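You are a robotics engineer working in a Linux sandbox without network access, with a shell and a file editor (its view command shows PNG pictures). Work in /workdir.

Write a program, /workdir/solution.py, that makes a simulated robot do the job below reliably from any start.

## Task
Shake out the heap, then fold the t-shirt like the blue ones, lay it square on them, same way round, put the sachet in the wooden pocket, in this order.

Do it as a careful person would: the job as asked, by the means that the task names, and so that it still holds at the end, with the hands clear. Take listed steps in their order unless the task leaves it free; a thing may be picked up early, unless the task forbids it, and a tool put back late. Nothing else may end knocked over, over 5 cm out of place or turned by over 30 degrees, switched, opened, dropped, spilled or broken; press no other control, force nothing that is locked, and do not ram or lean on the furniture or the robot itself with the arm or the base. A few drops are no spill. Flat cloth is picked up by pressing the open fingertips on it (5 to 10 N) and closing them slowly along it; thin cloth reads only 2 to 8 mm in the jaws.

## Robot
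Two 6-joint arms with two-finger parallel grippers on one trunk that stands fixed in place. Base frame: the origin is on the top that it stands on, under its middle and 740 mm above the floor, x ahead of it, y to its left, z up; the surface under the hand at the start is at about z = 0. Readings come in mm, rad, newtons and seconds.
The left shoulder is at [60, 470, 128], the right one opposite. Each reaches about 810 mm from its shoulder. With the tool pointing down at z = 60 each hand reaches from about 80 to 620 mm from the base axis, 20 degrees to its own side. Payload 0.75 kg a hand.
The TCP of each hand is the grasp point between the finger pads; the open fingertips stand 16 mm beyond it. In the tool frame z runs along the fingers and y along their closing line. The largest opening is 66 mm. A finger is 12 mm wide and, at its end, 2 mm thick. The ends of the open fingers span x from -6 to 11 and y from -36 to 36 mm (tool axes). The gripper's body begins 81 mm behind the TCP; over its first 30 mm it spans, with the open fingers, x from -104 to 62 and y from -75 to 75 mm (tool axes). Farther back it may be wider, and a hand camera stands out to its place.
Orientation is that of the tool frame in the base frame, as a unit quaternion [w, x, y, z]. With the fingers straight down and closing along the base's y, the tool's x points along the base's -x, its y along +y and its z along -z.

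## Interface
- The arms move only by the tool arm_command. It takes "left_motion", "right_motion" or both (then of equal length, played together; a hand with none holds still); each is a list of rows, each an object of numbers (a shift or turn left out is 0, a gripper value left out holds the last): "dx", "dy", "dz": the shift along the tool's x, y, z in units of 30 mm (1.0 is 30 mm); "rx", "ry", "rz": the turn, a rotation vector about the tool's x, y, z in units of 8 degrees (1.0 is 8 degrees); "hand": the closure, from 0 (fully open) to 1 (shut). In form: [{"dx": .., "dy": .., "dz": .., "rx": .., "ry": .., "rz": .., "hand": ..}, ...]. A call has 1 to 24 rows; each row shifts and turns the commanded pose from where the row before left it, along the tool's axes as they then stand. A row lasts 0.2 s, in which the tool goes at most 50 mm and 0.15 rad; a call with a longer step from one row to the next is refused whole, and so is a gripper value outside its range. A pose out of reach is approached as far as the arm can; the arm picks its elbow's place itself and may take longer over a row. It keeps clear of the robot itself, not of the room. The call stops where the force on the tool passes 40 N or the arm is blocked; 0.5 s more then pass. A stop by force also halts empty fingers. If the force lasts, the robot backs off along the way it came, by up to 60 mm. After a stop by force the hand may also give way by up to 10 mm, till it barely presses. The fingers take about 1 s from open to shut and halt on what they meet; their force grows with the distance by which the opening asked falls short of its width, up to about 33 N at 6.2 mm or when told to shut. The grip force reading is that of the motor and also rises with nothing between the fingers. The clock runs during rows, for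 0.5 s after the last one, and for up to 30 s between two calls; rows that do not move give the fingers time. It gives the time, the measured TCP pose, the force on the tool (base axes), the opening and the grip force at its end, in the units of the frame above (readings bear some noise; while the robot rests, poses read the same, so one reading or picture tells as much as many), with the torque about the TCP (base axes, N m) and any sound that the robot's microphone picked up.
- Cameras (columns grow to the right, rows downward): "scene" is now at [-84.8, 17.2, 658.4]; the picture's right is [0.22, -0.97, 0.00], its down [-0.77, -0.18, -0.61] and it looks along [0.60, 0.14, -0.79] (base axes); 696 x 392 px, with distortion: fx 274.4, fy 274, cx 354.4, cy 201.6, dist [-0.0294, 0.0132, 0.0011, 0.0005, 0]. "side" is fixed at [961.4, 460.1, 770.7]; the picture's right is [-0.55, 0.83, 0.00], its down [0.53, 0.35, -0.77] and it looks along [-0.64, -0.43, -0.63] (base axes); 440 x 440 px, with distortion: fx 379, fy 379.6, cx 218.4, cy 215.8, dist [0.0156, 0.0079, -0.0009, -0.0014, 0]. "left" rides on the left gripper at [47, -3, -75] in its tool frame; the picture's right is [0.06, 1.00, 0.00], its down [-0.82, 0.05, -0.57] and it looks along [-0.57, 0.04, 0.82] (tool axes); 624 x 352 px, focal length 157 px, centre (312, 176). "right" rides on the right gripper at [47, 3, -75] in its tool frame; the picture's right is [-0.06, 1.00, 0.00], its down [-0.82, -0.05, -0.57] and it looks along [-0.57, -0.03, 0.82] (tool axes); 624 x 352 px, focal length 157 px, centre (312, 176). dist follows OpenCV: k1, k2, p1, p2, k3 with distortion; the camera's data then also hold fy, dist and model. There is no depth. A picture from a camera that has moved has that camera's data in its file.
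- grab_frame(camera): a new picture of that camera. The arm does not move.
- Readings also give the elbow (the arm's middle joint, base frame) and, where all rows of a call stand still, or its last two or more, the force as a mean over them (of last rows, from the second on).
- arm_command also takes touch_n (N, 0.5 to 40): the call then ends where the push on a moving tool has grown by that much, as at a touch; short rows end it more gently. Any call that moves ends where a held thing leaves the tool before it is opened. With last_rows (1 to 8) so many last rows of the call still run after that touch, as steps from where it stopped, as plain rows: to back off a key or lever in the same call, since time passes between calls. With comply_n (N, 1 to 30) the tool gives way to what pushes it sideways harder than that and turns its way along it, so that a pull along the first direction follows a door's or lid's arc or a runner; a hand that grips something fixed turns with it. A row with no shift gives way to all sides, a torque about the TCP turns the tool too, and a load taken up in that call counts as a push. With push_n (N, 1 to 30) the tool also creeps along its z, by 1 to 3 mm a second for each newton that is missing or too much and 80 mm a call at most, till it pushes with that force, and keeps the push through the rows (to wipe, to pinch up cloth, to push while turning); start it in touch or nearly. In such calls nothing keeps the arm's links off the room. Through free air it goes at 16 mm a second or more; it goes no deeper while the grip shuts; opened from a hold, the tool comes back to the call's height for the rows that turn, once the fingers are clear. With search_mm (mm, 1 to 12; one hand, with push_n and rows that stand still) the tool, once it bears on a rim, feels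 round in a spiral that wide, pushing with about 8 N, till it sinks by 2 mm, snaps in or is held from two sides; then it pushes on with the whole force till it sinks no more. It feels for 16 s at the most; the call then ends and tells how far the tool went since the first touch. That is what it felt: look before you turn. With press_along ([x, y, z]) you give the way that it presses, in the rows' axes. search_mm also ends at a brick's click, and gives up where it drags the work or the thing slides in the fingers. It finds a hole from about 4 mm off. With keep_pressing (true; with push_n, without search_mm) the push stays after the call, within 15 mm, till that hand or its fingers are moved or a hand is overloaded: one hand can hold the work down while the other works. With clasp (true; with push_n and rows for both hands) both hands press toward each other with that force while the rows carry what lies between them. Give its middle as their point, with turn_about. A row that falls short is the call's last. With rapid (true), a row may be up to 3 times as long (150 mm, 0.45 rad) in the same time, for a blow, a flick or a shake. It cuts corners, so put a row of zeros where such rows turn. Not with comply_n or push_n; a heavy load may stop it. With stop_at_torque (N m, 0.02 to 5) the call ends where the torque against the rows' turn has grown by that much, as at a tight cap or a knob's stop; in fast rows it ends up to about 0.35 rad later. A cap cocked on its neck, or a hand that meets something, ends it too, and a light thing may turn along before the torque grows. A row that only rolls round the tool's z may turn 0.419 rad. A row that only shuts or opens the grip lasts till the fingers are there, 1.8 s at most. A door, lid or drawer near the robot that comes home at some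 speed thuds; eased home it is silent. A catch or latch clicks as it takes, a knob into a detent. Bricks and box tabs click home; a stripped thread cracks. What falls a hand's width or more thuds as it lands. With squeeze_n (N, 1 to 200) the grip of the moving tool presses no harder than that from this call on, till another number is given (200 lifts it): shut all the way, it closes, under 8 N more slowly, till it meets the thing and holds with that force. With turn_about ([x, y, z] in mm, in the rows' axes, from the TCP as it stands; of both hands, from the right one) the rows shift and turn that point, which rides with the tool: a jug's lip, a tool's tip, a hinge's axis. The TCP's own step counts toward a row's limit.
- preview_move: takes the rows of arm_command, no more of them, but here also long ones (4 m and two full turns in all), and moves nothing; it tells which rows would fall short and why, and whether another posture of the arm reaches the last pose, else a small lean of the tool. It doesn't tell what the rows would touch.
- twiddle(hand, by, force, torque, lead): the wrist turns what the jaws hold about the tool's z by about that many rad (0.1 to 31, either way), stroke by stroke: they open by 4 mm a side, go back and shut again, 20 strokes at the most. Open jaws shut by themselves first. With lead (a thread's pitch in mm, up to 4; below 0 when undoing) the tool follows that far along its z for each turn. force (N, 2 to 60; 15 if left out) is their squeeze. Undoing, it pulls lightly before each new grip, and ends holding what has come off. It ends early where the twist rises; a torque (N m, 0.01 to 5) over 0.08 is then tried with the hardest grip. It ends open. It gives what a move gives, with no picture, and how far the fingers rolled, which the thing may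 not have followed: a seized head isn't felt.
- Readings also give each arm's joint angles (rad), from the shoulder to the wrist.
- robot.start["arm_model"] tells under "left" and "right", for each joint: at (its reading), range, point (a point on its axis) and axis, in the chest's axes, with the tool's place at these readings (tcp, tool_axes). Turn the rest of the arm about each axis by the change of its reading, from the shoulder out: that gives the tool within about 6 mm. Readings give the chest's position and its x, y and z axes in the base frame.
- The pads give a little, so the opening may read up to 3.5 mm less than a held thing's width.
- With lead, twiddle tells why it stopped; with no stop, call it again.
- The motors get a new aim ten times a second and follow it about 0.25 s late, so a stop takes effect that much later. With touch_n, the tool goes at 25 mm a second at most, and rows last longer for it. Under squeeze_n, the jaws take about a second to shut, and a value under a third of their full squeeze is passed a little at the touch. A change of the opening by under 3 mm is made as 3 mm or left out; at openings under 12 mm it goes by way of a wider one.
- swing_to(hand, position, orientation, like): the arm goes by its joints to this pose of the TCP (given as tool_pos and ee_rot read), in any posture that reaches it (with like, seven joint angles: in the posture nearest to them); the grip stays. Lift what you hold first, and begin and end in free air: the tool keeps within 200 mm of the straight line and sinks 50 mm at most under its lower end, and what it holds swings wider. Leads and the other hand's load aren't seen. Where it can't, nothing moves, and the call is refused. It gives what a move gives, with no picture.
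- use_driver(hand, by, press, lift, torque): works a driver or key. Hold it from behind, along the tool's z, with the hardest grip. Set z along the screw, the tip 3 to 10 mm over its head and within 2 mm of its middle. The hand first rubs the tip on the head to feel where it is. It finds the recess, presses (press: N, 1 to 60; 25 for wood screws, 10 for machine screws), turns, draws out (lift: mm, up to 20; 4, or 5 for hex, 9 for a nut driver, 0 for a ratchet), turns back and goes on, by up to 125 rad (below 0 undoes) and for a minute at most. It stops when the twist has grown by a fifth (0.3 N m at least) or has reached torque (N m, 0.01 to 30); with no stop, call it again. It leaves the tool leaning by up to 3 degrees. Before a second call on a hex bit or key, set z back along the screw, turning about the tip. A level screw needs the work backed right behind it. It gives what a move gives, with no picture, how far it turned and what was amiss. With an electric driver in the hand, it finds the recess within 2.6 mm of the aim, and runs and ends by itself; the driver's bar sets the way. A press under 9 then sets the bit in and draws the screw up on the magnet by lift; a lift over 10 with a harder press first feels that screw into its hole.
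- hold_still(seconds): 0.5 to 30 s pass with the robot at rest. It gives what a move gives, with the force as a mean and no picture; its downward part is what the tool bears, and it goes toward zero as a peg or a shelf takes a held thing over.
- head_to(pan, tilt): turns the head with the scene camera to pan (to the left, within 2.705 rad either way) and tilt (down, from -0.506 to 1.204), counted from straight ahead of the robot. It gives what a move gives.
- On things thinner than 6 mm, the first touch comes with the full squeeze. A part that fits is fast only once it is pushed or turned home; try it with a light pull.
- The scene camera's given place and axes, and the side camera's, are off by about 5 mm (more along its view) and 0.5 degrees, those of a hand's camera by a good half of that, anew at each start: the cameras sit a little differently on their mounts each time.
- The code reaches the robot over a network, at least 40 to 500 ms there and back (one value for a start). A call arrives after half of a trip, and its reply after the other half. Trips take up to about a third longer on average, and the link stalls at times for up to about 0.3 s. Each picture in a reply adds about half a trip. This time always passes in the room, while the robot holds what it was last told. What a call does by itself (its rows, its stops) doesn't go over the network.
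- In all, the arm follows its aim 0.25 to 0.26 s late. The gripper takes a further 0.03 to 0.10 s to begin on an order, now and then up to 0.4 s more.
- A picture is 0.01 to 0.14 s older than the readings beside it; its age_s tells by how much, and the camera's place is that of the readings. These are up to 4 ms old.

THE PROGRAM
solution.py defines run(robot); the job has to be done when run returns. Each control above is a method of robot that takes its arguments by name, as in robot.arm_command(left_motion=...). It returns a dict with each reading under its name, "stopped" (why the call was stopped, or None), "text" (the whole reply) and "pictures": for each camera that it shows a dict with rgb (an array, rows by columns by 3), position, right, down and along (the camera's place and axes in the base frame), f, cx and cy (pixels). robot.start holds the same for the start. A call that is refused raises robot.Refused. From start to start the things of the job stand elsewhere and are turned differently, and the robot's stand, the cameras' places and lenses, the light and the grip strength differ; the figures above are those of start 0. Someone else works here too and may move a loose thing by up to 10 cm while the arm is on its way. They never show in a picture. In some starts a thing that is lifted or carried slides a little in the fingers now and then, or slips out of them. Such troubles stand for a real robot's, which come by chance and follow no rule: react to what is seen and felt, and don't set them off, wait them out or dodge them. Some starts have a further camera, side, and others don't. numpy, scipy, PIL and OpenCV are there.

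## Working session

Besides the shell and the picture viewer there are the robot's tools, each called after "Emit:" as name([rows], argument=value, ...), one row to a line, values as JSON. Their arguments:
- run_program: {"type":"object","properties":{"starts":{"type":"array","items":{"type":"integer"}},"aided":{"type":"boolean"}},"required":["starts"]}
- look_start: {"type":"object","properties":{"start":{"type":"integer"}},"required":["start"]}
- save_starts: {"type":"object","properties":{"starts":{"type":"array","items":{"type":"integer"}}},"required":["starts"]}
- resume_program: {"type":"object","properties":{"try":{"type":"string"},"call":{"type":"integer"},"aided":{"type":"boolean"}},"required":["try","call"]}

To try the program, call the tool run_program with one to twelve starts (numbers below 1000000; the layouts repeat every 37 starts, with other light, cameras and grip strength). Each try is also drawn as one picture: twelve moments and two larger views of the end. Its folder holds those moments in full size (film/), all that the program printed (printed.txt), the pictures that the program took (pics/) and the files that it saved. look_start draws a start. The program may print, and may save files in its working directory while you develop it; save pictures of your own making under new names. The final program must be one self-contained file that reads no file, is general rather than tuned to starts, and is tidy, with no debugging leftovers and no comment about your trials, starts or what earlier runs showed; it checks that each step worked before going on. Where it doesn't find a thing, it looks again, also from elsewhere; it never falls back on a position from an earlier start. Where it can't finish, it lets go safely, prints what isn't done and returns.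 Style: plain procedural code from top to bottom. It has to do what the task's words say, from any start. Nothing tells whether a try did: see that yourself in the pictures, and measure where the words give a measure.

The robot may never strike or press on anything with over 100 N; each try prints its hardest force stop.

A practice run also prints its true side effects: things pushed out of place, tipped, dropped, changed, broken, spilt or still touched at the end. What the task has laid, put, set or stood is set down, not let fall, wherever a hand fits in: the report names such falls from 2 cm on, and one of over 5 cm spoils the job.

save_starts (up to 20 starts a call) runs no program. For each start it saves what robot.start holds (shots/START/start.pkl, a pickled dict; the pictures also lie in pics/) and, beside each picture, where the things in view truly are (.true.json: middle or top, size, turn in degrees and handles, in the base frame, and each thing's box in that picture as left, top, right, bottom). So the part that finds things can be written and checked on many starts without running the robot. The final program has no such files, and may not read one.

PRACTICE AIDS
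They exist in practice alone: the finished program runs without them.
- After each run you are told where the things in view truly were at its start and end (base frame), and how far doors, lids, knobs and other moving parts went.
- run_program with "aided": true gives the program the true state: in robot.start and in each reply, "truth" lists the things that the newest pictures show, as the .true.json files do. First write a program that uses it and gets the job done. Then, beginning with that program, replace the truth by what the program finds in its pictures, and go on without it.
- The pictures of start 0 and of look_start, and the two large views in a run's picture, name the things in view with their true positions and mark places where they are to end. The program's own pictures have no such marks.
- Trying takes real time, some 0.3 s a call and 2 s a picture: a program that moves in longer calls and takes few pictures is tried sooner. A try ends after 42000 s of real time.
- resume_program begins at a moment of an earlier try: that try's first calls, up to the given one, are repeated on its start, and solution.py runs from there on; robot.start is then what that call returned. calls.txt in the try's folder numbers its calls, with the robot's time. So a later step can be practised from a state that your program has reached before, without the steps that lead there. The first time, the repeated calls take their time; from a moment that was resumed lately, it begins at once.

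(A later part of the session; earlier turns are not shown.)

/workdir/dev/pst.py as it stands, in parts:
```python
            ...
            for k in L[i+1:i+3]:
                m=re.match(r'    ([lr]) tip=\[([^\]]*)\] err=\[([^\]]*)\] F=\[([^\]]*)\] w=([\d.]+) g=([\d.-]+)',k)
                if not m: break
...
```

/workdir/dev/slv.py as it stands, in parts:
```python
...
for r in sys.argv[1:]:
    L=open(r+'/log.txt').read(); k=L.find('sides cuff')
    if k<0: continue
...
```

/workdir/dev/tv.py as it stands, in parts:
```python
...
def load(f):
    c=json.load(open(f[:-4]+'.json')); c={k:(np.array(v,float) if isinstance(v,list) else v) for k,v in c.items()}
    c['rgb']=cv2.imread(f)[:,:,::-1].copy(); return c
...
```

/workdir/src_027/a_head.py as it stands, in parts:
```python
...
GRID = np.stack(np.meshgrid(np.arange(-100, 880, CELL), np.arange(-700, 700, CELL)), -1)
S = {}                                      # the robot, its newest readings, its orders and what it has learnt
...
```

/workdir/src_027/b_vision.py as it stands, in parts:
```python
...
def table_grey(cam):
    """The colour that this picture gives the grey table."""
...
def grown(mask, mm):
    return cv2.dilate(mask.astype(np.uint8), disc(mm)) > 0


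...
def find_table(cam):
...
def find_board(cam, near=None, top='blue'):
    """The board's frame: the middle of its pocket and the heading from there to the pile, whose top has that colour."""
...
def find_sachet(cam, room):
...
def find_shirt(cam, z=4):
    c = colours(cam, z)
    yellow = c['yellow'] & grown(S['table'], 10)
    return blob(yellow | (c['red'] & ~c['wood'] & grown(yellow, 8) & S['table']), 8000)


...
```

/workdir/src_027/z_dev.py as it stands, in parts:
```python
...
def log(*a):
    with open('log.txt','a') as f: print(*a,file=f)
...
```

View /workdir/view/m.png

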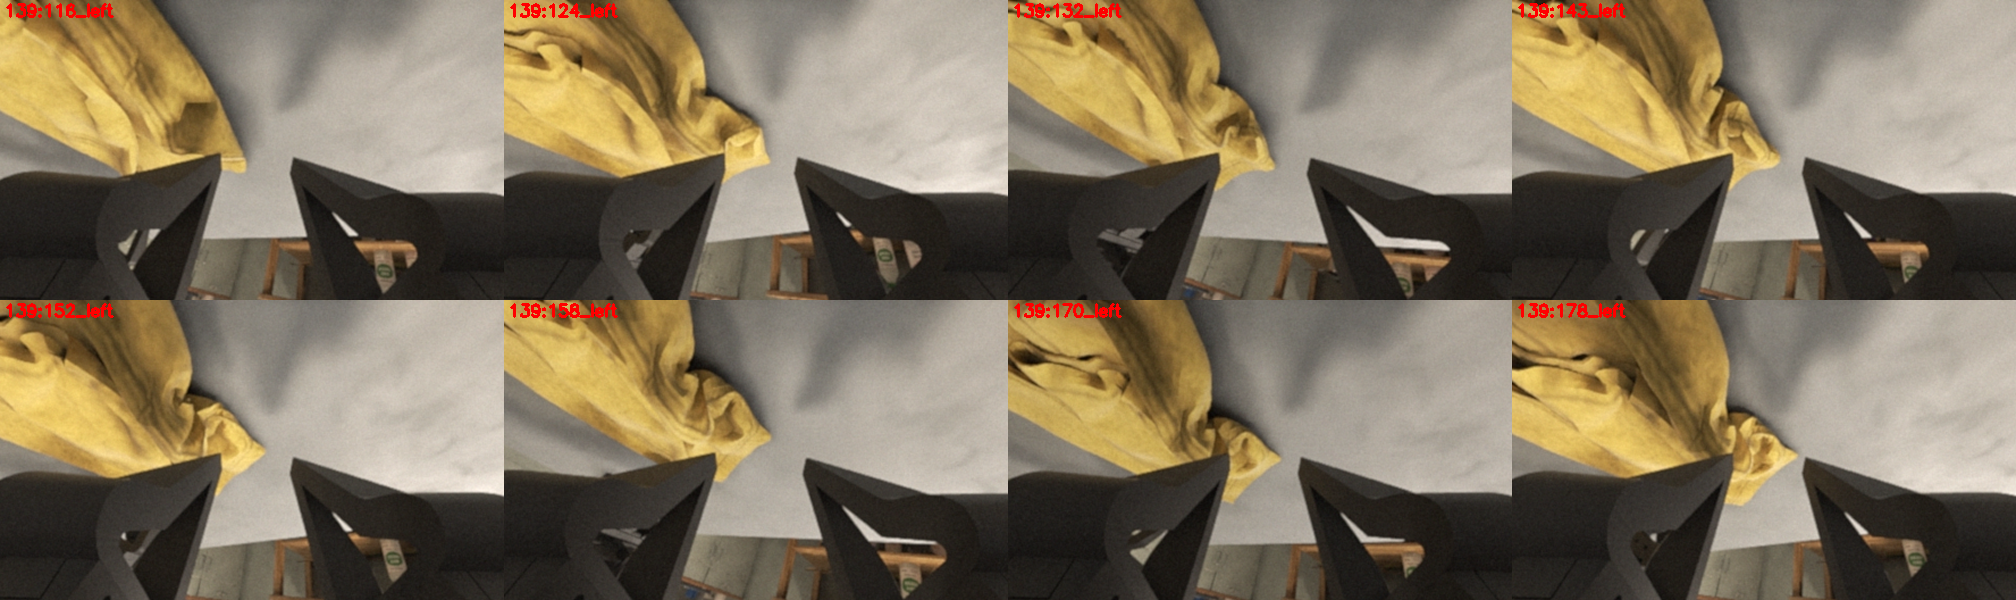

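```bash
cd /workdir/runs; cat > ../dev/cz.py <<'E'
"""cz.py runs..: contact height and width per pinch"""
import sys,re,numpy as np
for r in sys.argv[1:]:
    L=open(r+'/log.txt').read().splitlines(); out={'l':[],'r':[]}; st='?'; down={}; mode=None
    for l in L:
        if l.startswith('=='): st='heap' if 'shake' in l else 'waist' if 'waist' in l else 'cuff' if 'cuff' in l else 'shou' if 'strip' in l else 'fold' if 'board' in l else l.split()[2]
        if 'match' in l and st=='heap': st='hem'
        if l.startswith('['): mode=l[1:l.index(']')]
        g=re.match(r'    ([lr]) tip=\[([^\]]*)\] err=\[([^\]]*)\] F=\[([^\]]*)\] w=([\d.]+)',l)
        if g:
            z=float(g[2].split()[2])
            if mode=='down': down[g[1]]=z
            if mode=='pinch' and st!='heap': out[g[1]].append(f"{st} {down.get(g[1]):4.1f}/{z:4.1f} w{g[5]}")
    for h in 'lr': print(r[-3:],h,' | '.join(out[h][:7]))
E
python3 ../dev/cz.py 027_* 025_* | cut -c1-170
```

```text
112 l hem  8.0/ 8.3 w2.4 | waist  3.7/ 4.0 w2.3 | cuff  3.8/ 4.0 w2.3 | shou 18.7/17.8 w1.6 | shou 19.5/20.5 w4.7 | hem  5.6/ 5.5 w2.1
112 r hem  5.0/ 5.1 w2.1 | waist  2.4/ 2.9 w2.4 | cuff  2.8/ 3.4 w2.4 | shou  8.8/ 9.3 w3.3 | shou  8.4/ 9.2 w3.6 | hem  6.0/ 5.8 w2.4
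113 l hem  2.6/ 2.5 w2.8 | waist -0.3/-0.6 w2.4 | cuff -0.5/-0.9 w3.1 | shou  1.8/ 1.8 w2.4 | fold  1.2/ 3.4 w6.6
113 r hem  2.7/ 3.1 w2.4 | waist  0.4/ 0.1 w2.4 | cuff  1.9/ 2.3 w1.8 | shou  5.8/ 4.5 w2.1 | fold 13.7/14.0 w6.3
114 l hem  3.9/ 4.4 w2.3 | waist  0.7/ 1.1 w2.1 | cuff  0.6/ 0.6 w1.8 | shou  6.3/ 6.0 w2.0 | fold  3.9/ 6.3 w6.2
114 r hem  2.7/ 2.4 w2.0 | waist -0.9/-1.0 w2.1 | cuff  0.7/ 0.9 w2.6 | shou  3.2/ 3.5 w2.3 | fold  6.9/ 7.8 w6.2
115 l hem  4.6/ 5.5 w2.7 | waist  1.9/ 2.4 w2.3 | cuff  1.1/ 1.4 w1.9 | shou  7.1/ 7.3 w3.0 | hem  7.3/ 8.2 w2.3 | hem  6.0/ 6.5 w3.0
115 r hem  5.0/ 5.7 w2.3 | waist  1.8/ 1.8 w2.3 | cuff  1.1/ 1.6 w2.3 | shou  7.6/ 6.2 w1.9 | hem  6.8/ 7.1 w4.2 | hem  5.4/ 5.2 w2.3
116 l hem  3.3/ 4.2 w2.9 | waist  0.5/ 0.9 w2.2
116 r hem  5.1/ 5.2 w2.1 | waist -1.3/-0.8 w2.1
117 l hem  4.7/ 4.7 w3.2 | waist  3.1/ 3.6 w2.2 | cuff  2.9/ 3.7 w1.6 | shou  9.0/ 9.3 w3.2 | fold 15.3/16.2 w5.0
117 r hem  2.9/ 3.3 w2.2 | waist  0.4/ 1.0 w2.0 | cuff  1.4/ 2.1 w3.4 | shou  5.6/ 6.6 w2.3 | fold 16.5/15.8 w5.8
118 l hem  1.5/ 1.1 w2.3 | hem  1.4/ 1.3 w0.0 | hem  2.2/ 2.9 w2.1 | waist  0.3/-0.2 w1.9 | cuff  0.3/-0.7 w1.5 | cuff  0.4/ 0.8 w1.7 | shou  1.3/-0.5 w2.1
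118 r hem  3.5/ 4.0 w2.1 | hem  3.3/ 3.7 w2.1 | waist  2.7/ 3.4 w2.1 | cuff  2.2/ 2.7 w1.7 | shou  7.5/ 8.8 w2.5 | fold 14.5/14.3 w3.8
119 l hem  4.2/ 4.9 w2.6 | waist  2.3/ 2.8 w2.2 | cuff  1.8/ 2.6 w1.9 | shou  8.3/ 9.1 w3.0 | fold 10.1/11.2 w5.5
119 r hem  5.0/ 5.1 w1.9 | waist  0.1/ 0.6 w0.0 | waist  0.3/ 0.0 w2.2 | cuff  0.4/ 1.5 w2.2 | shou  6.1/ 5.2 w1.9 | fold  3.6/ 4.9 w5.9
120 l hem  4.4/ 4.9 w2.4 | hem  4.0/ 4.0 w1.9 | hem  2.7/ 2.2 w1.9 | hem  4.3/ 4.7 w2.2 | hem  2.8/ 2.7 w1.9
120 r hem  4.3/ 5.1 w1.7 | hem  6.2/ 5.4 w1.9 | hem  3.7/ 3.8 w2.4 | hem  1.1/ 1.3 w1.9 | hem  4.3/ 5.2 w1.9 | hem  1.5/ 1.5 w2.6
121 l hem  1.5/ 1.9 w2.2 | hem  6.4/ 5.7 w2.2 | hem  3.5/ 3.1 w2.8 | hem  6.3/ 7.2 w4.0 | hem  5.1/ 4.3 w2.8 | hem  1.4/ 2.2 w2.2 | waist  2.5/ 2.2 w2.0
121 r hem  0.3/ 0.7 w2.0 | hem  5.5/ 4.6 w2.2 | hem  0.3/ 0.7 w3.6 | hem  5.7/ 5.5 w2.2 | hem  4.6/ 3.5 w3.4 | hem  0.5/ 1.1 w1.6 | hem  1.7/ 1.9 w2.2
139 l hem  3.5/ 2.6 w2.1 | waist -0.3/-0.2 w2.0 | cuff -0.4/-0.8 w1.2 | cuff  0.1/ 0.7 w2.0 | shou  3.0/-1.0 w0.0 | shou  2.0/ 2.0 w0.0 | shou  4.7/-2.2 w0.0
139 r hem  5.0/ 4.9 w2.2 | waist  2.6/ 3.1 w2.0 | cuff  2.7/ 2.8 w2.3 | shou  8.7/ 9.6 w2.9 | shou  8.6/ 9.7 w3.0 | shou  8.4/ 9.2 w3.2 | fold 14.8/14.2 w3.8
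141 l hem  3.4/ 4.0 w2.4 | waist  0.2/ 0.6 w2.2 | cuff  2.0/ 3.1 w2.2 | shou  6.1/ 6.1 w3.1 | packet  6.8/ 8.7 w6.2 | fold  6.3/ 9.3 w6.4
141 r hem  7.6/ 7.2 w2.0 | waist  3.8/ 4.4 w2.2 | cuff  3.6/ 4.0 w2.4 | shou 12.9/13.1 w2.2 | packet 19.3/20.6 w5.3 | fold 16.4/16.4 w5.5
100 l hem  3.6/ 4.7 w2.3 | waist  1.8/ 2.1 w1.7 | cuff  1.6/ 2.0 w1.9 | shou  8.1/ 8.1 w2.9 | fold  7.2/ 8.4 w6.8
100 r hem  4.2/ 4.7 w2.1 | waist  2.1/ 2.7 w2.5 | cuff  2.7/ 2.8 w2.3 | shou  6.9/ 8.0 w3.0 | fold 16.7/17.4 w6.7
101 l hem  3.3/ 3.9 w2.3 | waist  0.4/ 0.7 w2.0 | cuff  0.6/ 1.2 w1.7 | shou  6.3/ 5.7 w2.9 | fold  4.2/ 6.1 w6.4
101 r hem  4.6/ 4.9 w1.7 | waist  1.0/ 1.7 w1.7 | cuff  1.0/ 1.3 w2.0 | shou  5.6/ 5.1 w2.3 | fold  8.0/ 8.4 w7.0
102 l hem  0.3/ 0.8 w3.6 | hem  6.5/ 7.1 w2.9 | hem  0.0/-1.2 w0.0 | hem  1.4/ 1.2 w0.0 | hem  1.4/-1.9 w0.0 | hem  1.1/ 1.1 w3.8 | hem  0.5/-1.0 w0.0
102 r hem  7.5/ 7.4 w2.1 | hem  3.6/ 3.4 w2.5 | hem  5.5/ 6.1 w3.4 | hem 15.5/14.9 w0.0 | hem 16.5/15.7 w1.9 | hem  6.4/ 6.1 w0.0 | hem  7.4/ 7.3 w2.1
103 l hem  4.3/ 5.1 w2.2 | waist  2.5/ 3.0 w1.9 | cuff  1.9/ 2.7 w1.9 | shou  8.2/ 8.2 w3.0 | fold  7.2/ 8.9 w6.3
103 r hem  1.7/ 2.2 w1.9 | waist  0.8/ 0.5 w2.2 | cuff  1.2/ 1.1 w2.2 | shou  3.3/ 3.5 w2.6 | fold 11.2/12.5 w6.7
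104 l hem  3.2/ 4.1 w2.2 | waist  0.2/ 0.5 w2.2 | cuff  2.0/ 2.5 w2.0 | shou  4.9/ 4.7 w3.2 | fold 13.1/ 8.7 w3.2 | fold 44.2/42.2 w0.0 | fold 40.9/43.2 w0.0
104 r hem  7.1/ 7.2 w2.1 | waist  4.0/ 4.2 w2.1 | cuff  3.9/ 4.0 w2.5 | shou 12.8/13.4 w2.1 | fold 17.0/18.1 w5.0 | hem  5.2/ 5.0 w3.4 | hem  6.8/ 8.4 w2.9
105 l hem  4.0/ 3.9 w2.1 | waist -0.0/-0.0 w1.9 | cuff -0.4/-0.6 w2.1 | shou  3.0/ 1.4 w2.7 | fold  1.1/ 2.2 w6.1
105 r hem  4.8/ 5.7 w1.9 | waist  1.7/ 2.5 w2.2 | cuff  2.8/ 2.8 w2.2 | shou  7.2/ 7.8 w3.4 | fold 12.7/14.0 w5.8
106 l hem  2.4/ 2.2 w2.4 | waist -1.5/-1.8 w2.0 | cuff -0.4/-1.1 w2.0 | shou  2.4/ 1.2 w2.0 | fold  0.3/ 1.7 w6.5
106 r hem  6.5/ 7.2 w2.0 | waist  2.7/ 3.4 w2.4 | cuff  3.3/ 3.6 w3.1 | shou  9.5/10.1 w3.1 | fold 15.8/15.9 w6.5
107 l hem  4.8/ 5.4 w2.3 | waist  3.4/ 4.0 w2.3 | cuff  2.1/ 3.2 w2.1 | shou  9.3/10.0 w3.1 | fold  8.4/ 9.9 w6.5
107 r hem  2.4/ 2.8 w0.0 | hem  3.4/ 3.6 w1.3 | waist -0.5/ 0.1 w1.8 | cuff  0.8/ 1.4 w2.3 | shou  2.8/ 2.1 w3.1 | fold  6.7/ 7.8 w6.8
108 l hem  3.0/ 3.7 w2.4 | waist  2.3/ 2.6 w2.0 | cuff  2.1/ 2.7 w1.7 | shou  6.1/ 6.5 w2.7 | fold  7.8/ 9.4 w6.1
108 r hem  4.3/ 5.3 w1.4 | waist  1.7/ 2.2 w2.0 | cuff  1.1/ 1.6 w2.4 | shou  4.9/ 5.9 w2.7 | fold  9.7/10.4 w6.1
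109 l hem  5.8/ 6.6 w2.2 | hem  7.9/ 8.5 w3.6 | hem  6.5/ 7.2 w2.5 | hem  6.3/ 7.0 w2.2 | hem  5.9/ 6.4 w2.2 | waist  3.5/ 3.9 w2.2 | cuff  1.6/ 2.0 w1.7
109 r hem  3.8/ 4.4 w1.4 | hem  7.4/ 7.5 w1.1 | hem  5.1/ 5.6 w2.5 | hem  3.5/ 3.1 w2.8 | hem  3.2/ 4.2 w2.0 | waist  1.8/ 2.7 w2.2 | cuff  1.8/ 2.2 w2.0
110 l hem  4.0/ 4.8 w2.3 | waist  1.8/ 2.2 w2.1 | cuff  1.2/ 2.1 w1.9 | shou  6.1/ 6.0 w2.9 | fold  5.4/ 7.4 w6.3
110 r hem  3.8/ 4.5 w1.7 | waist  3.1/ 3.3 w2.1 | cuff  1.7/ 2.1 w2.1 | shou  5.4/ 5.6 w2.9 | fold 10.6/12.8 w5.2
111 l hem  3.8/ 3.7 w2.0 | waist -1.5/-1.2 w2.0 | cuff -0.7/-0.7 w1.7 | shou  5.9/ 4.1 w2.0 | fold  0.4/-0.7 w4.1
111 r hem  1.4/ 1.7 w2.4 | waist  1.2/ 1.0 w2.0 | cuff  2.0/ 3.1 w3.1 | shou  3.3/ 2.3 w2.4 | fold 11.4/11.5 w5.4
```

```bash
cd /workdir; ls shots | wc -l; ls shots/0 shots/0/pics; python3 - <<'E'
import glob,cv2,numpy as np
def st(f):
    im=cv2.imread(f)[:134,:,::-1].reshape(-1,3).astype(float)
    g=im[(im.max(1)<1.2*im.min(1))&(im.min(1)>40)]
    return (np.median(g[:,1]) if len(g)>100 else -1),(im[:,1]>=250).mean()
for r in sorted(glob.glob('runs/027_*')):
    for h in('left','right','scene'):
        s=[st(f) for f in sorted(glob.glob(f'{r}/pics/*_{h}.png'))][:9]
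        print(r[-3:],h[0],' '.join(f'{a:3.0f}/{100*b:<3.0f}' for a,b in s))
E
```

```text
37
shots/0:
pics
start.pkl

shots/0/pics:
000_left.json
000_left.png
000_left.true.json
000_right.json
000_right.png
000_right.true.json
000_scene.json
000_scene.png
000_scene.true.json
000_side.json
000_side.png
000_side.true.json
112 l 158/0   155/0   201/0   162/0   159/0   176/0   178/0   191/0   156/0  
112 r 169/0   213/0   178/0   146/0   156/0   178/0   176/0   139/0   208/0  
112 s  -1/0   200/0   200/0   200/0   200/0   200/0   200/0   201/0   200/0  
113 l 145/0   142/0   154/0   154/0   162/0   165/0   157/0   172/0   141/0  
113 r 133/0   175/0   147/0   130/0   134/0   153/0   162/0   138/0  
113 s  87/0    84/0    84/0    84/0    84/0    84/0    84/0    84/0    77/0  
114 l 153/0   156/0   138/0   149/0   120/0   194/1   150/0   185/0   140/0  
114 r 160/0   196/1   188/0   170/1   120/0   122/0   176/0   191/0   166/0  
114 s  93/0    94/0    94/0    94/0    94/0    94/0    94/0    94/0    93/0  
115 l 148/0   139/0   157/0   147/0   141/0   158/0   150/0   171/0   146/0  
115 r 136/0   161/0   134/0   114/0   118/0   137/0   155/0   162/0   113/0  
115 s 131/0    89/0    89/0    89/0    89/0    89/0    89/0    89/0    89/0  
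116 l 251/53  254/54  255/82  234/37  254/69  232/53  255/74  255/69  234/36 
116 r 177/0   205/1   168/0   165/0   178/0   195/0   177/0   175/0   193/0  
116 s  91/0    92/0    92/0    92/0    93/0    92/0    93/0    92/0    93/0  
117 l 173/0   171/0   176/0   159/0   159/0   165/0   155/0   158/0   170/0  
117 r 151/0   163/0   150/0   144/0   141/0   162/0   169/0   138/0  
117 s 149/0    94/0    92/0    92/0    96/0    96/0    96/0    94/0   138/0  
118 l 147/0   121/0   146/0   173/0   128/0   194/0   180/0   157/0   137/0  
118 r 169/0   208/0   180/0   185/0   144/0   151/0   154/0   129/0   187/0  
118 s 123/1   154/0   154/0   154/0   153/0   153/0   153/0   153/0   153/0  
119 l 154/0   141/0   195/0   196/0   181/0   144/0   151/0   193/0   153/0  
119 r 147/0   203/0   182/0   144/0   159/0   161/0   123/0   126/0   121/0  
119 s 101/0   102/0   102/0   102/0   101/0   101/0   102/0   102/0   102/0  
120 l 156/0   143/0   168/0   181/0   147/0   148/0   181/0   158/0   160/0  
120 r 171/0   175/0   149/0   150/0   134/0   152/0   139/0   134/0   163/0  
120 s 135/0    92/0    92/0    92/0    92/0    92/0    92/0    92/0    92/0  
121 l 139/0   130/0   156/0   132/0   169/0   113/0   152/0   108/0   129/0  
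121 r 132/0   163/0   134/0   106/0    96/0   103/0    88/0   143/0   145/0  
121 s  85/0   167/0   167/0   167/0   168/0   168/0   168/0   168/0   168/0  
139 l 147/0   170/0   167/0   165/0   135/0   128/0   153/0   140/0   147/0  
139 r 152/0   150/0   142/0   135/0   136/0   157/0   165/0   152/0   175/0  
139 s 162/1   197/0   197/0   197/0   197/0   198/0   199/0   199/0   199/0  
141 l 137/0   135/0   135/0   107/0   107/0   116/0   169/0   148/0   134/0  
141 r 170/0   150/0   171/0   146/0   102/0   116/0   158/0   159/0   161/0  
141 s 117/0   107/0   107/0   107/0   107/0   107/0   107/0   107/0    87/0  
```

Emit:
save_starts(starts=[1000,1001,1002,1003,1004,1005,1006,1007,1008,1009,1010,1011,1012,1013,1014,1015,1016,1017,1018,1019])

```text
shots/1000: start.pkl, pics/000_scene.true.json, pics/000_right.true.json, pics/000_left.true.json, pics/000_side.true.json
shots/1001: start.pkl, pics/000_scene.true.json, pics/000_right.true.json, pics/000_left.true.json, pics/000_side.true.json
shots/1002: start.pkl, pics/000_scene.true.json, pics/000_right.true.json, pics/000_left.true.json, pics/000_side.true.json
shots/1003: start.pkl, pics/000_scene.true.json, pics/000_right.true.json, pics/000_left.true.json, pics/000_side.true.json
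shots/1004: start.pkl, pics/000_scene.true.json, pics/000_right.true.json, pics/000_left.true.json, pics/000_side.true.json
shots/1005: start.pkl, pics/000_scene.true.json, pics/000_right.true.json, pics/000_left.true.json, pics/000_side.true.json
shots/1006: start.pkl, pics/000_scene.true.json, pics/000_right.true.json, pics/000_left.true.json, pics/000_side.true.json
shots/1007: start.pkl, pics/000_scene.true.json, pics/000_right.true.json, pics/000_left.true.json, pics/000_side.true.json
shots/1008: start.pkl, pics/000_scene.true.json, pics/000_right.true.json, pics/000_left.true.json, pics/000_side.true.json
shots/1009: start.pkl, pics/000_scene.true.json, pics/000_right.true.json, pics/000_left.true.json, pics/000_side.true.json
shots/1010: start.pkl, pics/000_scene.true.json, pics/000_right.true.json, pics/000_left.true.json, pics/000_side.true.json
shots/1011: start.pkl, pics/000_scene.true.json, pics/000_right.true.json, pics/000_left.true.json, pics/000_side.true.json
shots/1012: start.pkl, pics/000_scene.true.json, pics/000_right.true.json, pics/000_left.true.json, pics/000_side.true.json
shots/1013: start.pkl, pics/000_scene.true.json, pics/000_right.true.json, pics/000_left.true.json, pics/000_side.true.json
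shots/1014: start.pkl, pics/000_scene.true.json, pics/000_right.true.json, pics/000_left.true.json, pics/000_side.true.json
shots/1015: start.pkl, pics/000_scene.true.json, pics/000_right.true.json, pics/000_left.true.json, pics/000_side.true.json
shots/1016: start.pkl, pics/000_scene.true.json, pics/000_right.true.json, pics/000_left.true.json, pics/000_side.true.json
shots/1017: start.pkl, pics/000_scene.true.json, pics/000_right.true.json, pics/000_left.true.json, pics/000_side.true.json
shots/1018: start.pkl, pics/000_scene.true.json, pics/000_right.true.json, pics/000_left.true.json, pics/000_side.true.json
shots/1019: start.pkl, pics/000_scene.true.json, pics/000_right.true.json, pics/000_left.true.json, pics/000_side.true.json
```

Emit:
save_starts(starts=[1020,1021,1022,1023,1024,1025,1026,1027,1028,1029,1030,1031,1032,1033,1034,1035,1036,1037,1038,1039])

```text
shots/1020: start.pkl, pics/000_scene.true.json, pics/000_right.true.json, pics/000_left.true.json, pics/000_side.true.json
shots/1021: start.pkl, pics/000_scene.true.json, pics/000_right.true.json, pics/000_left.true.json, pics/000_side.true.json
shots/1022: start.pkl, pics/000_scene.true.json, pics/000_right.true.json, pics/000_left.true.json, pics/000_side.true.json
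shots/1023: start.pkl, pics/000_scene.true.json, pics/000_right.true.json, pics/000_left.true.json, pics/000_side.true.json
shots/1024: start.pkl, pics/000_scene.true.json, pics/000_right.true.json, pics/000_left.true.json, pics/000_side.true.json
shots/1025: start.pkl, pics/000_scene.true.json, pics/000_right.true.json, pics/000_left.true.json, pics/000_side.true.json
shots/1026: start.pkl, pics/000_scene.true.json, pics/000_right.true.json, pics/000_left.true.json, pics/000_side.true.json
shots/1027: start.pkl, pics/000_scene.true.json, pics/000_right.true.json, pics/000_left.true.json, pics/000_side.true.json
shots/1028: start.pkl, pics/000_scene.true.json, pics/000_right.true.json, pics/000_left.true.json, pics/000_side.true.json
shots/1029: start.pkl, pics/000_scene.true.json, pics/000_right.true.json, pics/000_left.true.json, pics/000_side.true.json
shots/1030: start.pkl, pics/000_scene.true.json, pics/000_right.true.json, pics/000_left.true.json, pics/000_side.true.json
shots/1031: start.pkl, pics/000_scene.true.json, pics/000_right.true.json, pics/000_left.true.json, pics/000_side.true.json
shots/1032: start.pkl, pics/000_scene.true.json, pics/000_right.true.json, pics/000_left.true.json, pics/000_side.true.json
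shots/1033: start.pkl, pics/000_scene.true.json, pics/000_right.true.json, pics/000_left.true.json, pics/000_side.true.json
shots/1034: start.pkl, pics/000_scene.true.json, pics/000_right.true.json, pics/000_left.true.json, pics/000_side.true.json
shots/1035: start.pkl, pics/000_scene.true.json, pics/000_right.true.json, pics/000_left.true.json, pics/000_side.true.json
shots/1036: start.pkl, pics/000_scene.true.json, pics/000_right.true.json, pics/000_left.true.json, pics/000_side.true.json
shots/1037: start.pkl, pics/000_scene.true.json, pics/000_right.true.json, pics/000_left.true.json, pics/000_side.true.json
shots/1038: start.pkl, pics/000_scene.true.json, pics/000_right.true.json, pics/000_left.true.json, pics/000_side.true.json
shots/1039: start.pkl, pics/000_scene.true.json, pics/000_right.true.json, pics/000_left.true.json, pics/000_side.true.json
```

Emit:
save_starts(starts=[1040,1041,1042,1043,1044,1045,1046,1047,1048,1049,1050,1051,1052,1053,1054,1055,1056,1057,1058,1059])

```text
shots/1040: start.pkl, pics/000_scene.true.json, pics/000_right.true.json, pics/000_left.true.json, pics/000_side.true.json
shots/1041: start.pkl, pics/000_scene.true.json, pics/000_right.true.json, pics/000_left.true.json, pics/000_side.true.json
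shots/1042: start.pkl, pics/000_scene.true.json, pics/000_right.true.json, pics/000_left.true.json, pics/000_side.true.json
shots/1043: start.pkl, pics/000_scene.true.json, pics/000_right.true.json, pics/000_left.true.json, pics/000_side.true.json
shots/1044: start.pkl, pics/000_scene.true.json, pics/000_right.true.json, pics/000_left.true.json, pics/000_side.true.json
shots/1045: start.pkl, pics/000_scene.true.json, pics/000_right.true.json, pics/000_left.true.json, pics/000_side.true.json
shots/1046: start.pkl, pics/000_scene.true.json, pics/000_right.true.json, pics/000_left.true.json, pics/000_side.true.json
shots/1047: start.pkl, pics/000_scene.true.json, pics/000_right.true.json, pics/000_left.true.json, pics/000_side.true.json
shots/1048: start.pkl, pics/000_scene.true.json, pics/000_right.true.json, pics/000_left.true.json, pics/000_side.true.json
shots/1049: start.pkl, pics/000_scene.true.json, pics/000_right.true.json, pics/000_left.true.json, pics/000_side.true.json
shots/1050: start.pkl, pics/000_scene.true.json, pics/000_right.true.json, pics/000_left.true.json, pics/000_side.true.json
shots/1051: start.pkl, pics/000_scene.true.json, pics/000_right.true.json, pics/000_left.true.json, pics/000_side.true.json
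shots/1052: start.pkl, pics/000_scene.true.json, pics/000_right.true.json, pics/000_left.true.json, pics/000_side.true.json
shots/1053: start.pkl, pics/000_scene.true.json, pics/000_right.true.json, pics/000_left.true.json, pics/000_side.true.json
shots/1054: start.pkl, pics/000_scene.true.json, pics/000_right.true.json, pics/000_left.true.json, pics/000_side.true.json
shots/1055: start.pkl, pics/000_scene.true.json, pics/000_right.true.json, pics/000_left.true.json, pics/000_side.true.json
shots/1056: start.pkl, pics/000_scene.true.json, pics/000_right.true.json, pics/000_left.true.json, pics/000_side.true.json
shots/1057: start.pkl, pics/000_scene.true.json, pics/000_right.true.json, pics/000_left.true.json, pics/000_side.true.json
shots/1058: start.pkl, pics/000_scene.true.json, pics/000_right.true.json, pics/000_left.true.json, pics/000_side.true.json
shots/1059: start.pkl, pics/000_scene.true.json, pics/000_right.true.json, pics/000_left.true.json, pics/000_side.true.json
```

Emit:
save_starts(starts=[1060,1061,1062,1063,1064,1065,1066,1067,1068,1069,1070,1071,1072,1073,1074,1075,1076,1077,1078,1079])

```text
shots/1060: start.pkl, pics/000_scene.true.json, pics/000_right.true.json, pics/000_left.true.json, pics/000_side.true.json
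shots/1061: start.pkl, pics/000_scene.true.json, pics/000_right.true.json, pics/000_left.true.json, pics/000_side.true.json
shots/1062: start.pkl, pics/000_scene.true.json, pics/000_right.true.json, pics/000_left.true.json, pics/000_side.true.json
shots/1063: start.pkl, pics/000_scene.true.json, pics/000_right.true.json, pics/000_left.true.json, pics/000_side.true.json
shots/1064: start.pkl, pics/000_scene.true.json, pics/000_right.true.json, pics/000_left.true.json, pics/000_side.true.json
shots/1065: start.pkl, pics/000_scene.true.json, pics/000_right.true.json, pics/000_left.true.json, pics/000_side.true.json
shots/1066: start.pkl, pics/000_scene.true.json, pics/000_right.true.json, pics/000_left.true.json, pics/000_side.true.json
shots/1067: start.pkl, pics/000_scene.true.json, pics/000_right.true.json, pics/000_left.true.json, pics/000_side.true.json
shots/1068: start.pkl, pics/000_scene.true.json, pics/000_right.true.json, pics/000_left.true.json, pics/000_side.true.json
shots/1069: start.pkl, pics/000_scene.true.json, pics/000_right.true.json, pics/000_left.true.json, pics/000_side.true.json
shots/1070: start.pkl, pics/000_scene.true.json, pics/000_right.true.json, pics/000_left.true.json, pics/000_side.true.json
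shots/1071: start.pkl, pics/000_scene.true.json, pics/000_right.true.json, pics/000_left.true.json, pics/000_side.true.json
shots/1072: start.pkl, pics/000_scene.true.json, pics/000_right.true.json, pics/000_left.true.json, pics/000_side.true.json
shots/1073: start.pkl, pics/000_scene.true.json, pics/000_right.true.json, pics/000_left.true.json, pics/000_side.true.json
shots/1074: start.pkl, pics/000_scene.true.json, pics/000_right.true.json, pics/000_left.true.json, pics/000_side.true.json
shots/1075: start.pkl, pics/000_scene.true.json, pics/000_right.true.json, pics/000_left.true.json, pics/000_side.true.json
shots/1076: start.pkl, pics/000_scene.true.json, pics/000_right.true.json, pics/000_left.true.json, pics/000_side.true.json
shots/1077: start.pkl, pics/000_scene.true.json, pics/000_right.true.json, pics/000_left.true.json, pics/000_side.true.json
shots/1078: start.pkl, pics/000_scene.true.json, pics/000_right.true.json, pics/000_left.true.json, pics/000_side.true.json
shots/1079: start.pkl, pics/000_scene.true.json, pics/000_right.true.json, pics/000_left.true.json, pics/000_side.true.json
```

```bash
cd /workdir; cat > dev/expo.py <<'E'
import glob,cv2,numpy as np,sys
sys.path.insert(0,'/workdir/dev'); from tv import load
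R={}
for h in('left','right','scene'):
    for f in glob.glob(f'/workdir/shots/*/pics/000_{h}.png'):
        im=cv2.imread(f)[:,:,::-1]; g=cv2.cvtColor(im,cv2.COLOR_RGB2GRAY).astype(np.float32)
        p=(im[:134] if h!='scene' else im[130:330,200:520]).reshape(-1,3).astype(float); q=p[(p.max(1)<1.45*p.min(1))&(p.min(1)>25)]; q=np.median(q,0) if len(q)>100 else np.ones(3)
        noise=np.median(np.abs(g-cv2.GaussianBlur(g,(0,0),1.5))[:134]); sharp=np.percentile(np.abs(cv2.Laplacian(cv2.GaussianBlur(g,(0,0),1),cv2.CV_32F)),99.5)
        R[f]=(q[1],(p[:,1]>=250).mean(),np.log(q[0]/q[1]),np.log(q[1]/q[2]),noise,sharp)
pick=[]
for kind in('scene','hand'):
    K=[f for f in R if('scene' in f)==(kind=='scene')]; A=np.array([R[f] for f in K]); print(kind,len(K))
    for j,n in enumerate('level sat rg gb noise sharp'.split()):
        o=A[:,j].argsort(); print('  ',n,np.round(np.percentile(A[:,j],[0,2,10,50,90,98,100]),2),[K[i].split('/')[3] for i in(*o[:2],*o[-3:])])
        pick+=[K[o[0]],K[o[-1]]]
pick=list(dict.fromkeys(pick)); ims=[cv2.putText(cv2.resize(cv2.imread(f),(400,225),interpolation=cv2.INTER_AREA),f.split('/')[3]+f[-9:-4],(4,16),0,.55,(0,0,255),2) for f in pick]
while len(ims)%5: ims.append(ims[0]*0)
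cv2.imwrite('/workdir/view/m.png',np.vstack([np.hstack(ims[i:i+5]) for i in range(0,len(ims),5)]))
E
python3 dev/expo.py
```

```text
scene 117
   level [100.   121.   131.   152.   177.4  192.68 218.  ] ['1078', '10', '1062', '1022', '0']
   sat [0.   0.   0.   0.   0.   0.01 0.11] ['3', '1039', '14', '1022', '0']
   rg [-0.06 -0.06 -0.04  0.    0.03  0.06  0.15] ['14', '1040', '7', '30', '1066']
   gb [-0.04 -0.02  0.01  0.04  0.07  0.09  0.12] ['1005', '1039', '31', '1029', '1066']
   noise [0.99 1.24 1.39 1.87 2.4  2.83 3.56] ['1028', '1027', '1062', '1048', '14']
   sharp [18.21 19.62 22.53 28.05 34.4  39.18 41.24] ['1078', '6', '1001', '1022', '0']
hand 234
   level [107.   115.66 128.   147.   173.7  200.68 241.  ] ['32', '35', '1049', '1072', '25']
   sat [0.   0.   0.   0.   0.   0.01 0.36] ['3', '1039', '1035', '1072', '25']
   rg [-0.1  -0.07 -0.04  0.    0.04  0.07  0.14] ['3', '17', '1024', '1', '27']
   gb [-0.05 -0.02  0.01  0.05  0.08  0.1   0.15] ['1079', '1053', '6', '1054', '27']
   noise [0.47 0.56 0.65 1.02 1.56 1.83 1.93] ['1041', '1017', '1079', '1033', '1051']
   sharp [16.73 18.01 19.57 26.25 33.88 38.91 41.63] ['1060', '30', '0', '18', '1049']
```

View /workdir/view/m.png

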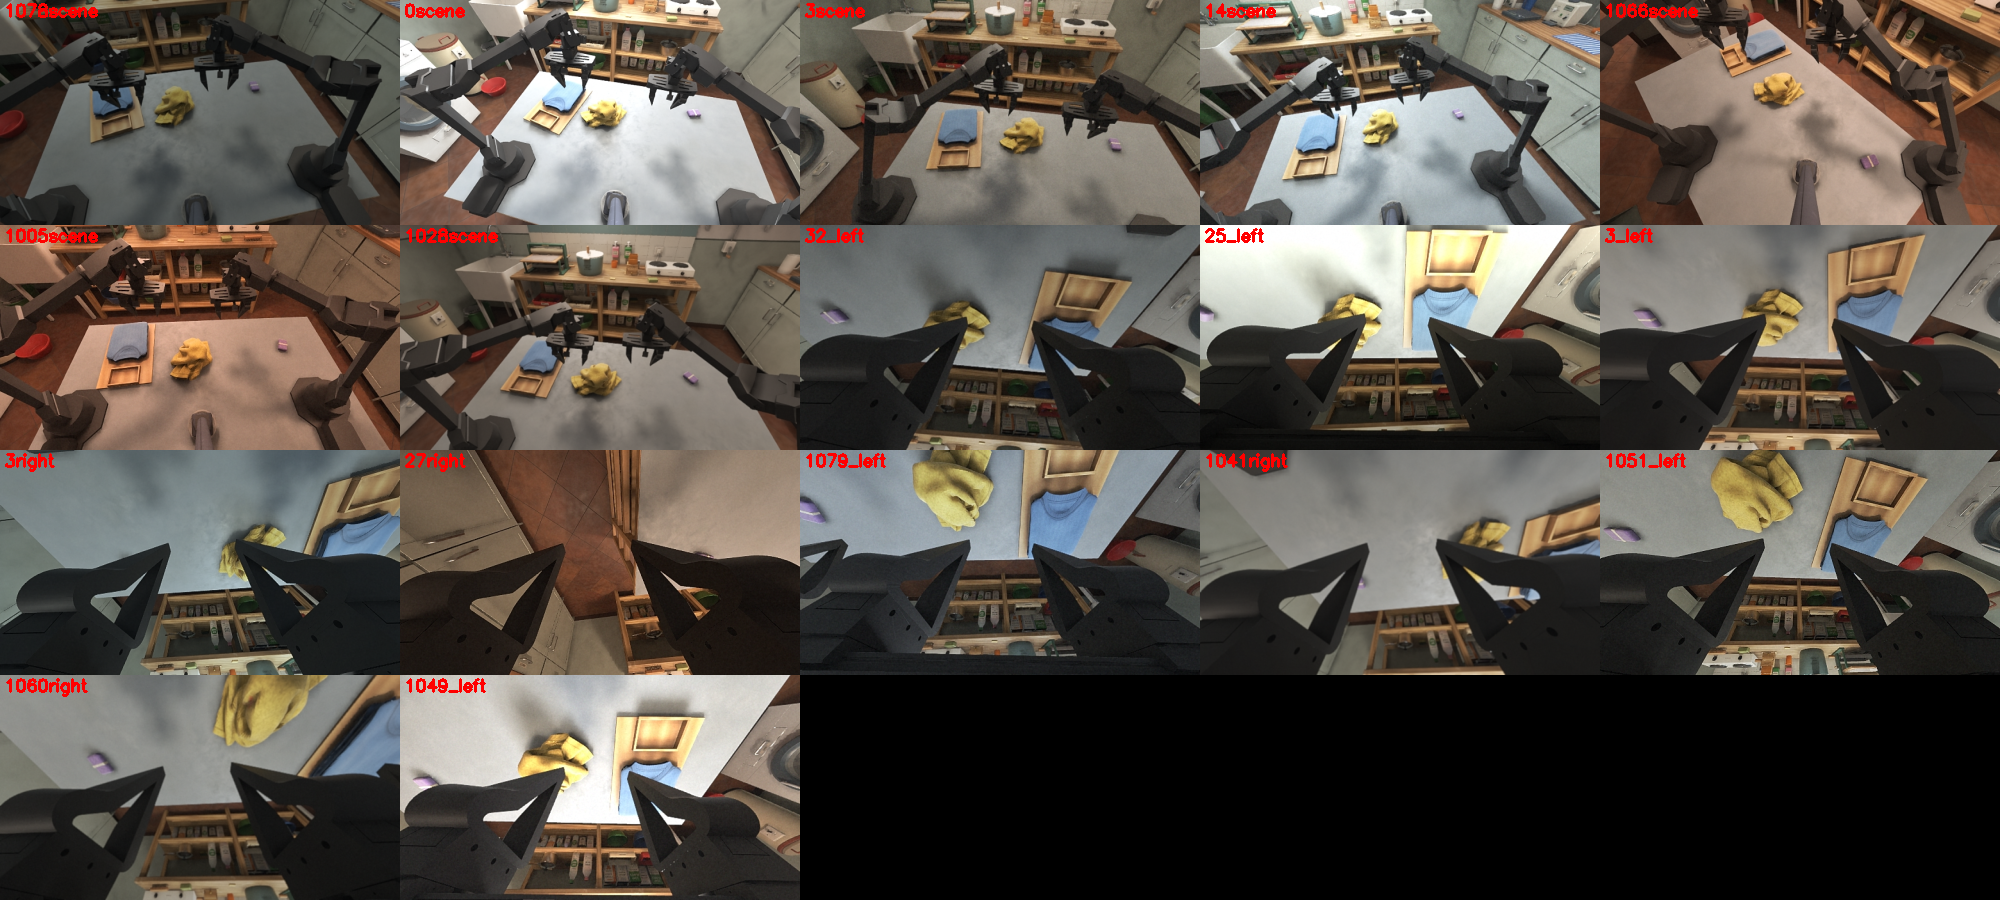

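```bash
cd /workdir; cat shots/1005/pics/000_scene.true.json | head -c 1500; echo; cat > dev/chk2.py <<'E'
"""chk2.py [starts]: scene detectors against the truth on the saved starts"""
import sys,glob,json,os; sys.path.insert(0,'/workdir/dev')
from tv import load
import numpy as np, cv2
src='\n'.join(l for l in (open('/workdir/src/a_head.py').read()+open('/workdir/src/b_vision.py').read()).splitlines() if not l.endswith('  #dev'))
import types; m=types.ModuleType('m'); exec(src,m.__dict__)
for s in sys.argv[1:] or sorted(os.listdir('/workdir/shots'),key=int):
    f=f'/workdir/shots/{s}/pics/000_scene.png'; c=load(f); T=json.load(open(f[:-4]+'.true.json')); T=T if isinstance(T,list) else T.get('things',T); T={t['name']:t for t in T}
    m.S['table']=m.find_table(c); o=[]
    if m.S['table'] is None: print(s,'NO TABLE',np.round(m.table_grey(c))); continue
    sh=m.find_shirt(c); b=m.find_board(c); sa=m.find_sachet(c,m.grown(m.S['table'],10))
    area=m.S['table'].sum()*4//1000
    e1=np.linalg.norm(m.GRID[sh].mean(0)-T['yellow t-shirt']['centre'][:2]) if sh is not None else 999
    e2=np.linalg.norm(b[:2]-T['wooden pocket']['top'][:2]) if b is not None and 'wooden pocket' in T else 999
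    e3=np.linalg.norm(sa[:2]-T['sachet']['centre'][:2]) if sa is not None and 'sachet' in T else 999
    print(s,'L',int(s)%37,'table',area,'shirt',round(e1),0 if sh is None else sh.sum()*4//1000,'board',round(e2),'sachet',round(e3),np.round(m.table_grey(c)),'<<<' if e1>60 or e2>15 or e3>15 else '')
E
python3 dev/chk2.py > /tmp/chk.txt; grep -E "<<<|NO" /tmp/chk.txt | sort -k3n; awk '{print $3,$5}' /tmp/chk.txt | sort -n | awk '{a[$1]=a[$1]" "$2} END{for(k in a) printf "%s:%s; ",k,a[k]}'
```

```text
{"time_s": 0.0, "things": [{"name": "yellow t-shirt", "centre": [288.0, 29.0, 32.0], "corners": [[180.0, 45.0, 2.0], [383.0, -47.0, 4.0], [399.0, 8.0, 4.0], [209.0, 130.0, 8.0]], "top_z": 111.0, "own_corners": [[363.0, 55.0, 1.0], [295.0, 28.0, 1.0], [213.0, 111.0, 1.0], [361.0, -30.0, 1.0]], "lies_open": 0.2, "neck": [201.0, 28.0, 5.0], "box": [295, 197, 370, 271]}, {"name": "sachet", "centre": [334.0, -414.0, 11.0], "size": [64.0, 42.0, 22.0], "yaw": -19.0, "tilt": 0, "foot_top_z": [0.0, 22.0], "box": [483, 198, 500, 221]}, {"name": "wooden pocket", "top": [212.0, 323.0, 8.0], "size": [116.0, 68.0], "yaw": 94.0}, {"name": "folded blue t-shirt", "centre": [389.0, 333.0, 39.0], "size": [189.0, 229.0, 21.0], "yaw": 95.0, "tilt": 0, "foot_top_z": [29.0, 50.0], "box": [185, 169, 257, 237]}, {"name": "linen board", "centre": [340.0, 332.0, 13.0], "size": [230.0, 340.0, 26.0], "yaw": 94.0, "tilt": 0, "foot_top_z": [0.0, 26.0], "box": [167, 172, 271, 287]}, {"name": "folded blue t-shirt", "centre": [384.0, 335.0, 18.0], "size": [189.0, 229.0, 21.0], "yaw": 93.0, "tilt": 0, "foot_top_z": [6.0, 30.0], "box": [187, 175, 259, 240]}]}
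1005 NO TABLE [156. 149. 154.]
1039 L 3 table 799 shirt 14 29 board 4 sachet 15 [172. 178. 182.] <<<
1043 L 7 table 810 shirt 16 29 board 16 sachet 13 [174. 175. 169.] <<<
1007 L 8 table 842 shirt 2 30 board 6 sachet 17 [144. 147. 139.] <<<
1008 L 9 table 829 shirt 26 32 board 10 sachet 18 [147. 141. 132.] <<<
1013 L 14 table 713 shirt 7 30 board 11 sachet 17 [179. 179. 174.] <<<
1014 L 15 table 725 shirt 21 30 board 15 sachet 15 [143. 143. 135.] <<<
1053 L 17 table 775 shirt 10 30 board 11 sachet 17 [160. 164. 166.] <<<
1017 L 18 table 951 shirt 31 33 board 18 sachet 16 [138. 135. 128.] <<<
18 L 18 table 790 shirt 19 30 board 13 sachet 20 [177. 178. 173.] <<<
1022 L 23 table 753 shirt 19 28 board 16 sachet 15 [207. 210. 205.] <<<
1059 L 23 table 749 shirt 21 31 board 17 sachet 11 [186. 178. 168.] <<<
1060 L 24 table 750 shirt 16 30 board 14 sachet 21 [144. 141. 134.] <<<
1065 L 29 table 718 shirt 9 30 board 15 sachet 18 [150. 148. 142.] <<<
1033 L 34 table 724 shirt 25 31 board 18 sachet 14 [190. 182. 176.] <<<
TABLE: 149.; 0: 660 699 798; 1: 705 720 787 821; 2: 613 644 746 767; 3: 633 695 709 799; 4: 721 751 752 764; 5: 800 886 891 895; 6: 656 662 685; 7: 638 810 823; 8: 671 763 842; 9: 572 829 851; 10: 668 683 717; 11: 727 739 748; 12: 722 734 752; 13: 764 776 884; 14: 713 722 731; 15: 725 733 744; 16: 659 672 725; 17: 671 775 785; 18: 790 834 951; 19: 709 720 808; 20: 721 814 818; 21: 664 749 762; 22: 656 796 822; 23: 647 749 753; 24: 683 750 766; 25: 520 598 730; 26: 782 838 869; 27: 814 874 937; 28: 637 748 798; 29: 608 650 718; 30: 739 763 795; 31: 699 748 818; 32: 601 689 745; 33: 728 741 754; 34: 596 655 724; 35: 614 668 745; 36: 645 730 769; 
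```

```bash
cd /workdir; cat dev/ed.py; python3 - <<'E'
import cv2,numpy as np
im=cv2.imread('shots/1005/pics/000_scene.png')[:,:,::-1]
for n,(x,y) in dict(table=(420,260),table2=(300,330),shadow=(400,290),shirt=(330,225),wood=(250,270),blue=(220,200),sachet=(490,210)).items(): print(n,im[y-2:y+3,x-2:x+3].reshape(-1,3).mean(0).round())
for f,P in(('040',dict(shirt=(150,70),table=(450,80),t2=(330,200),t3=(350,20))),('058',dict(shirt=(100,60),s2=(200,100),table=(345,120),t2=(330,30),wood=(420,120),w2=(550,120))),('108',dict(shirt=(150,60),s2=(250,20),table=(370,100),wood=(450,80)))):
    im=cv2.imread(f'runs/027_start116/pics/{f}_left.png')[:,:,::-1]
    print(f,{n:im[y-2:y+3,x-2:x+3].reshape(-1,3).mean(0).round().tolist() for n,(x,y) in P.items()})
E
```

```text
def sub(f,a,b,n=1):
    s=open(f).read(); assert s.count(a)>=1,(f,a); assert n!=1 or s.count(a)==1,(f,a,s.count(a)); open(f,'w').write(s.replace(a,b))
def between(f,a,b,new):
    s=open(f).read(); i=s.index(a); j=s.index(b,i); open(f,'w').write(s[:i]+new+s[j:])
A,B,C,Z='/workdir/src/a_head.py','/workdir/src/b_vision.py','/workdir/src/c_steps.py','/workdir/src/z_dev.py'
table [142. 111.  94.]
table2 [145. 115.  98.]
shadow [168. 131. 110.]
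shirt [208. 136.  60.]
wood [242. 163. 107.]
blue [160. 152. 156.]
sachet [179. 115. 125.]
040 {'shirt': [255.0, 254.0, 163.0], 'table': [215.0, 236.0, 238.0], 't2': [252.0, 254.0, 254.0], 't3': [193.0, 217.0, 220.0]}
058 {'shirt': [255.0, 255.0, 202.0], 's2': [254.0, 254.0, 190.0], 'table': [251.0, 255.0, 255.0], 't2': [232.0, 255.0, 254.0], 'wood': [255.0, 255.0, 244.0], 'w2': [255.0, 255.0, 226.0]}
108 {'shirt': [255.0, 255.0, 199.0], 's2': [255.0, 255.0, 160.0], 'table': [255.0, 255.0, 254.0], 'wood': [255.0, 255.0, 226.0]}
```

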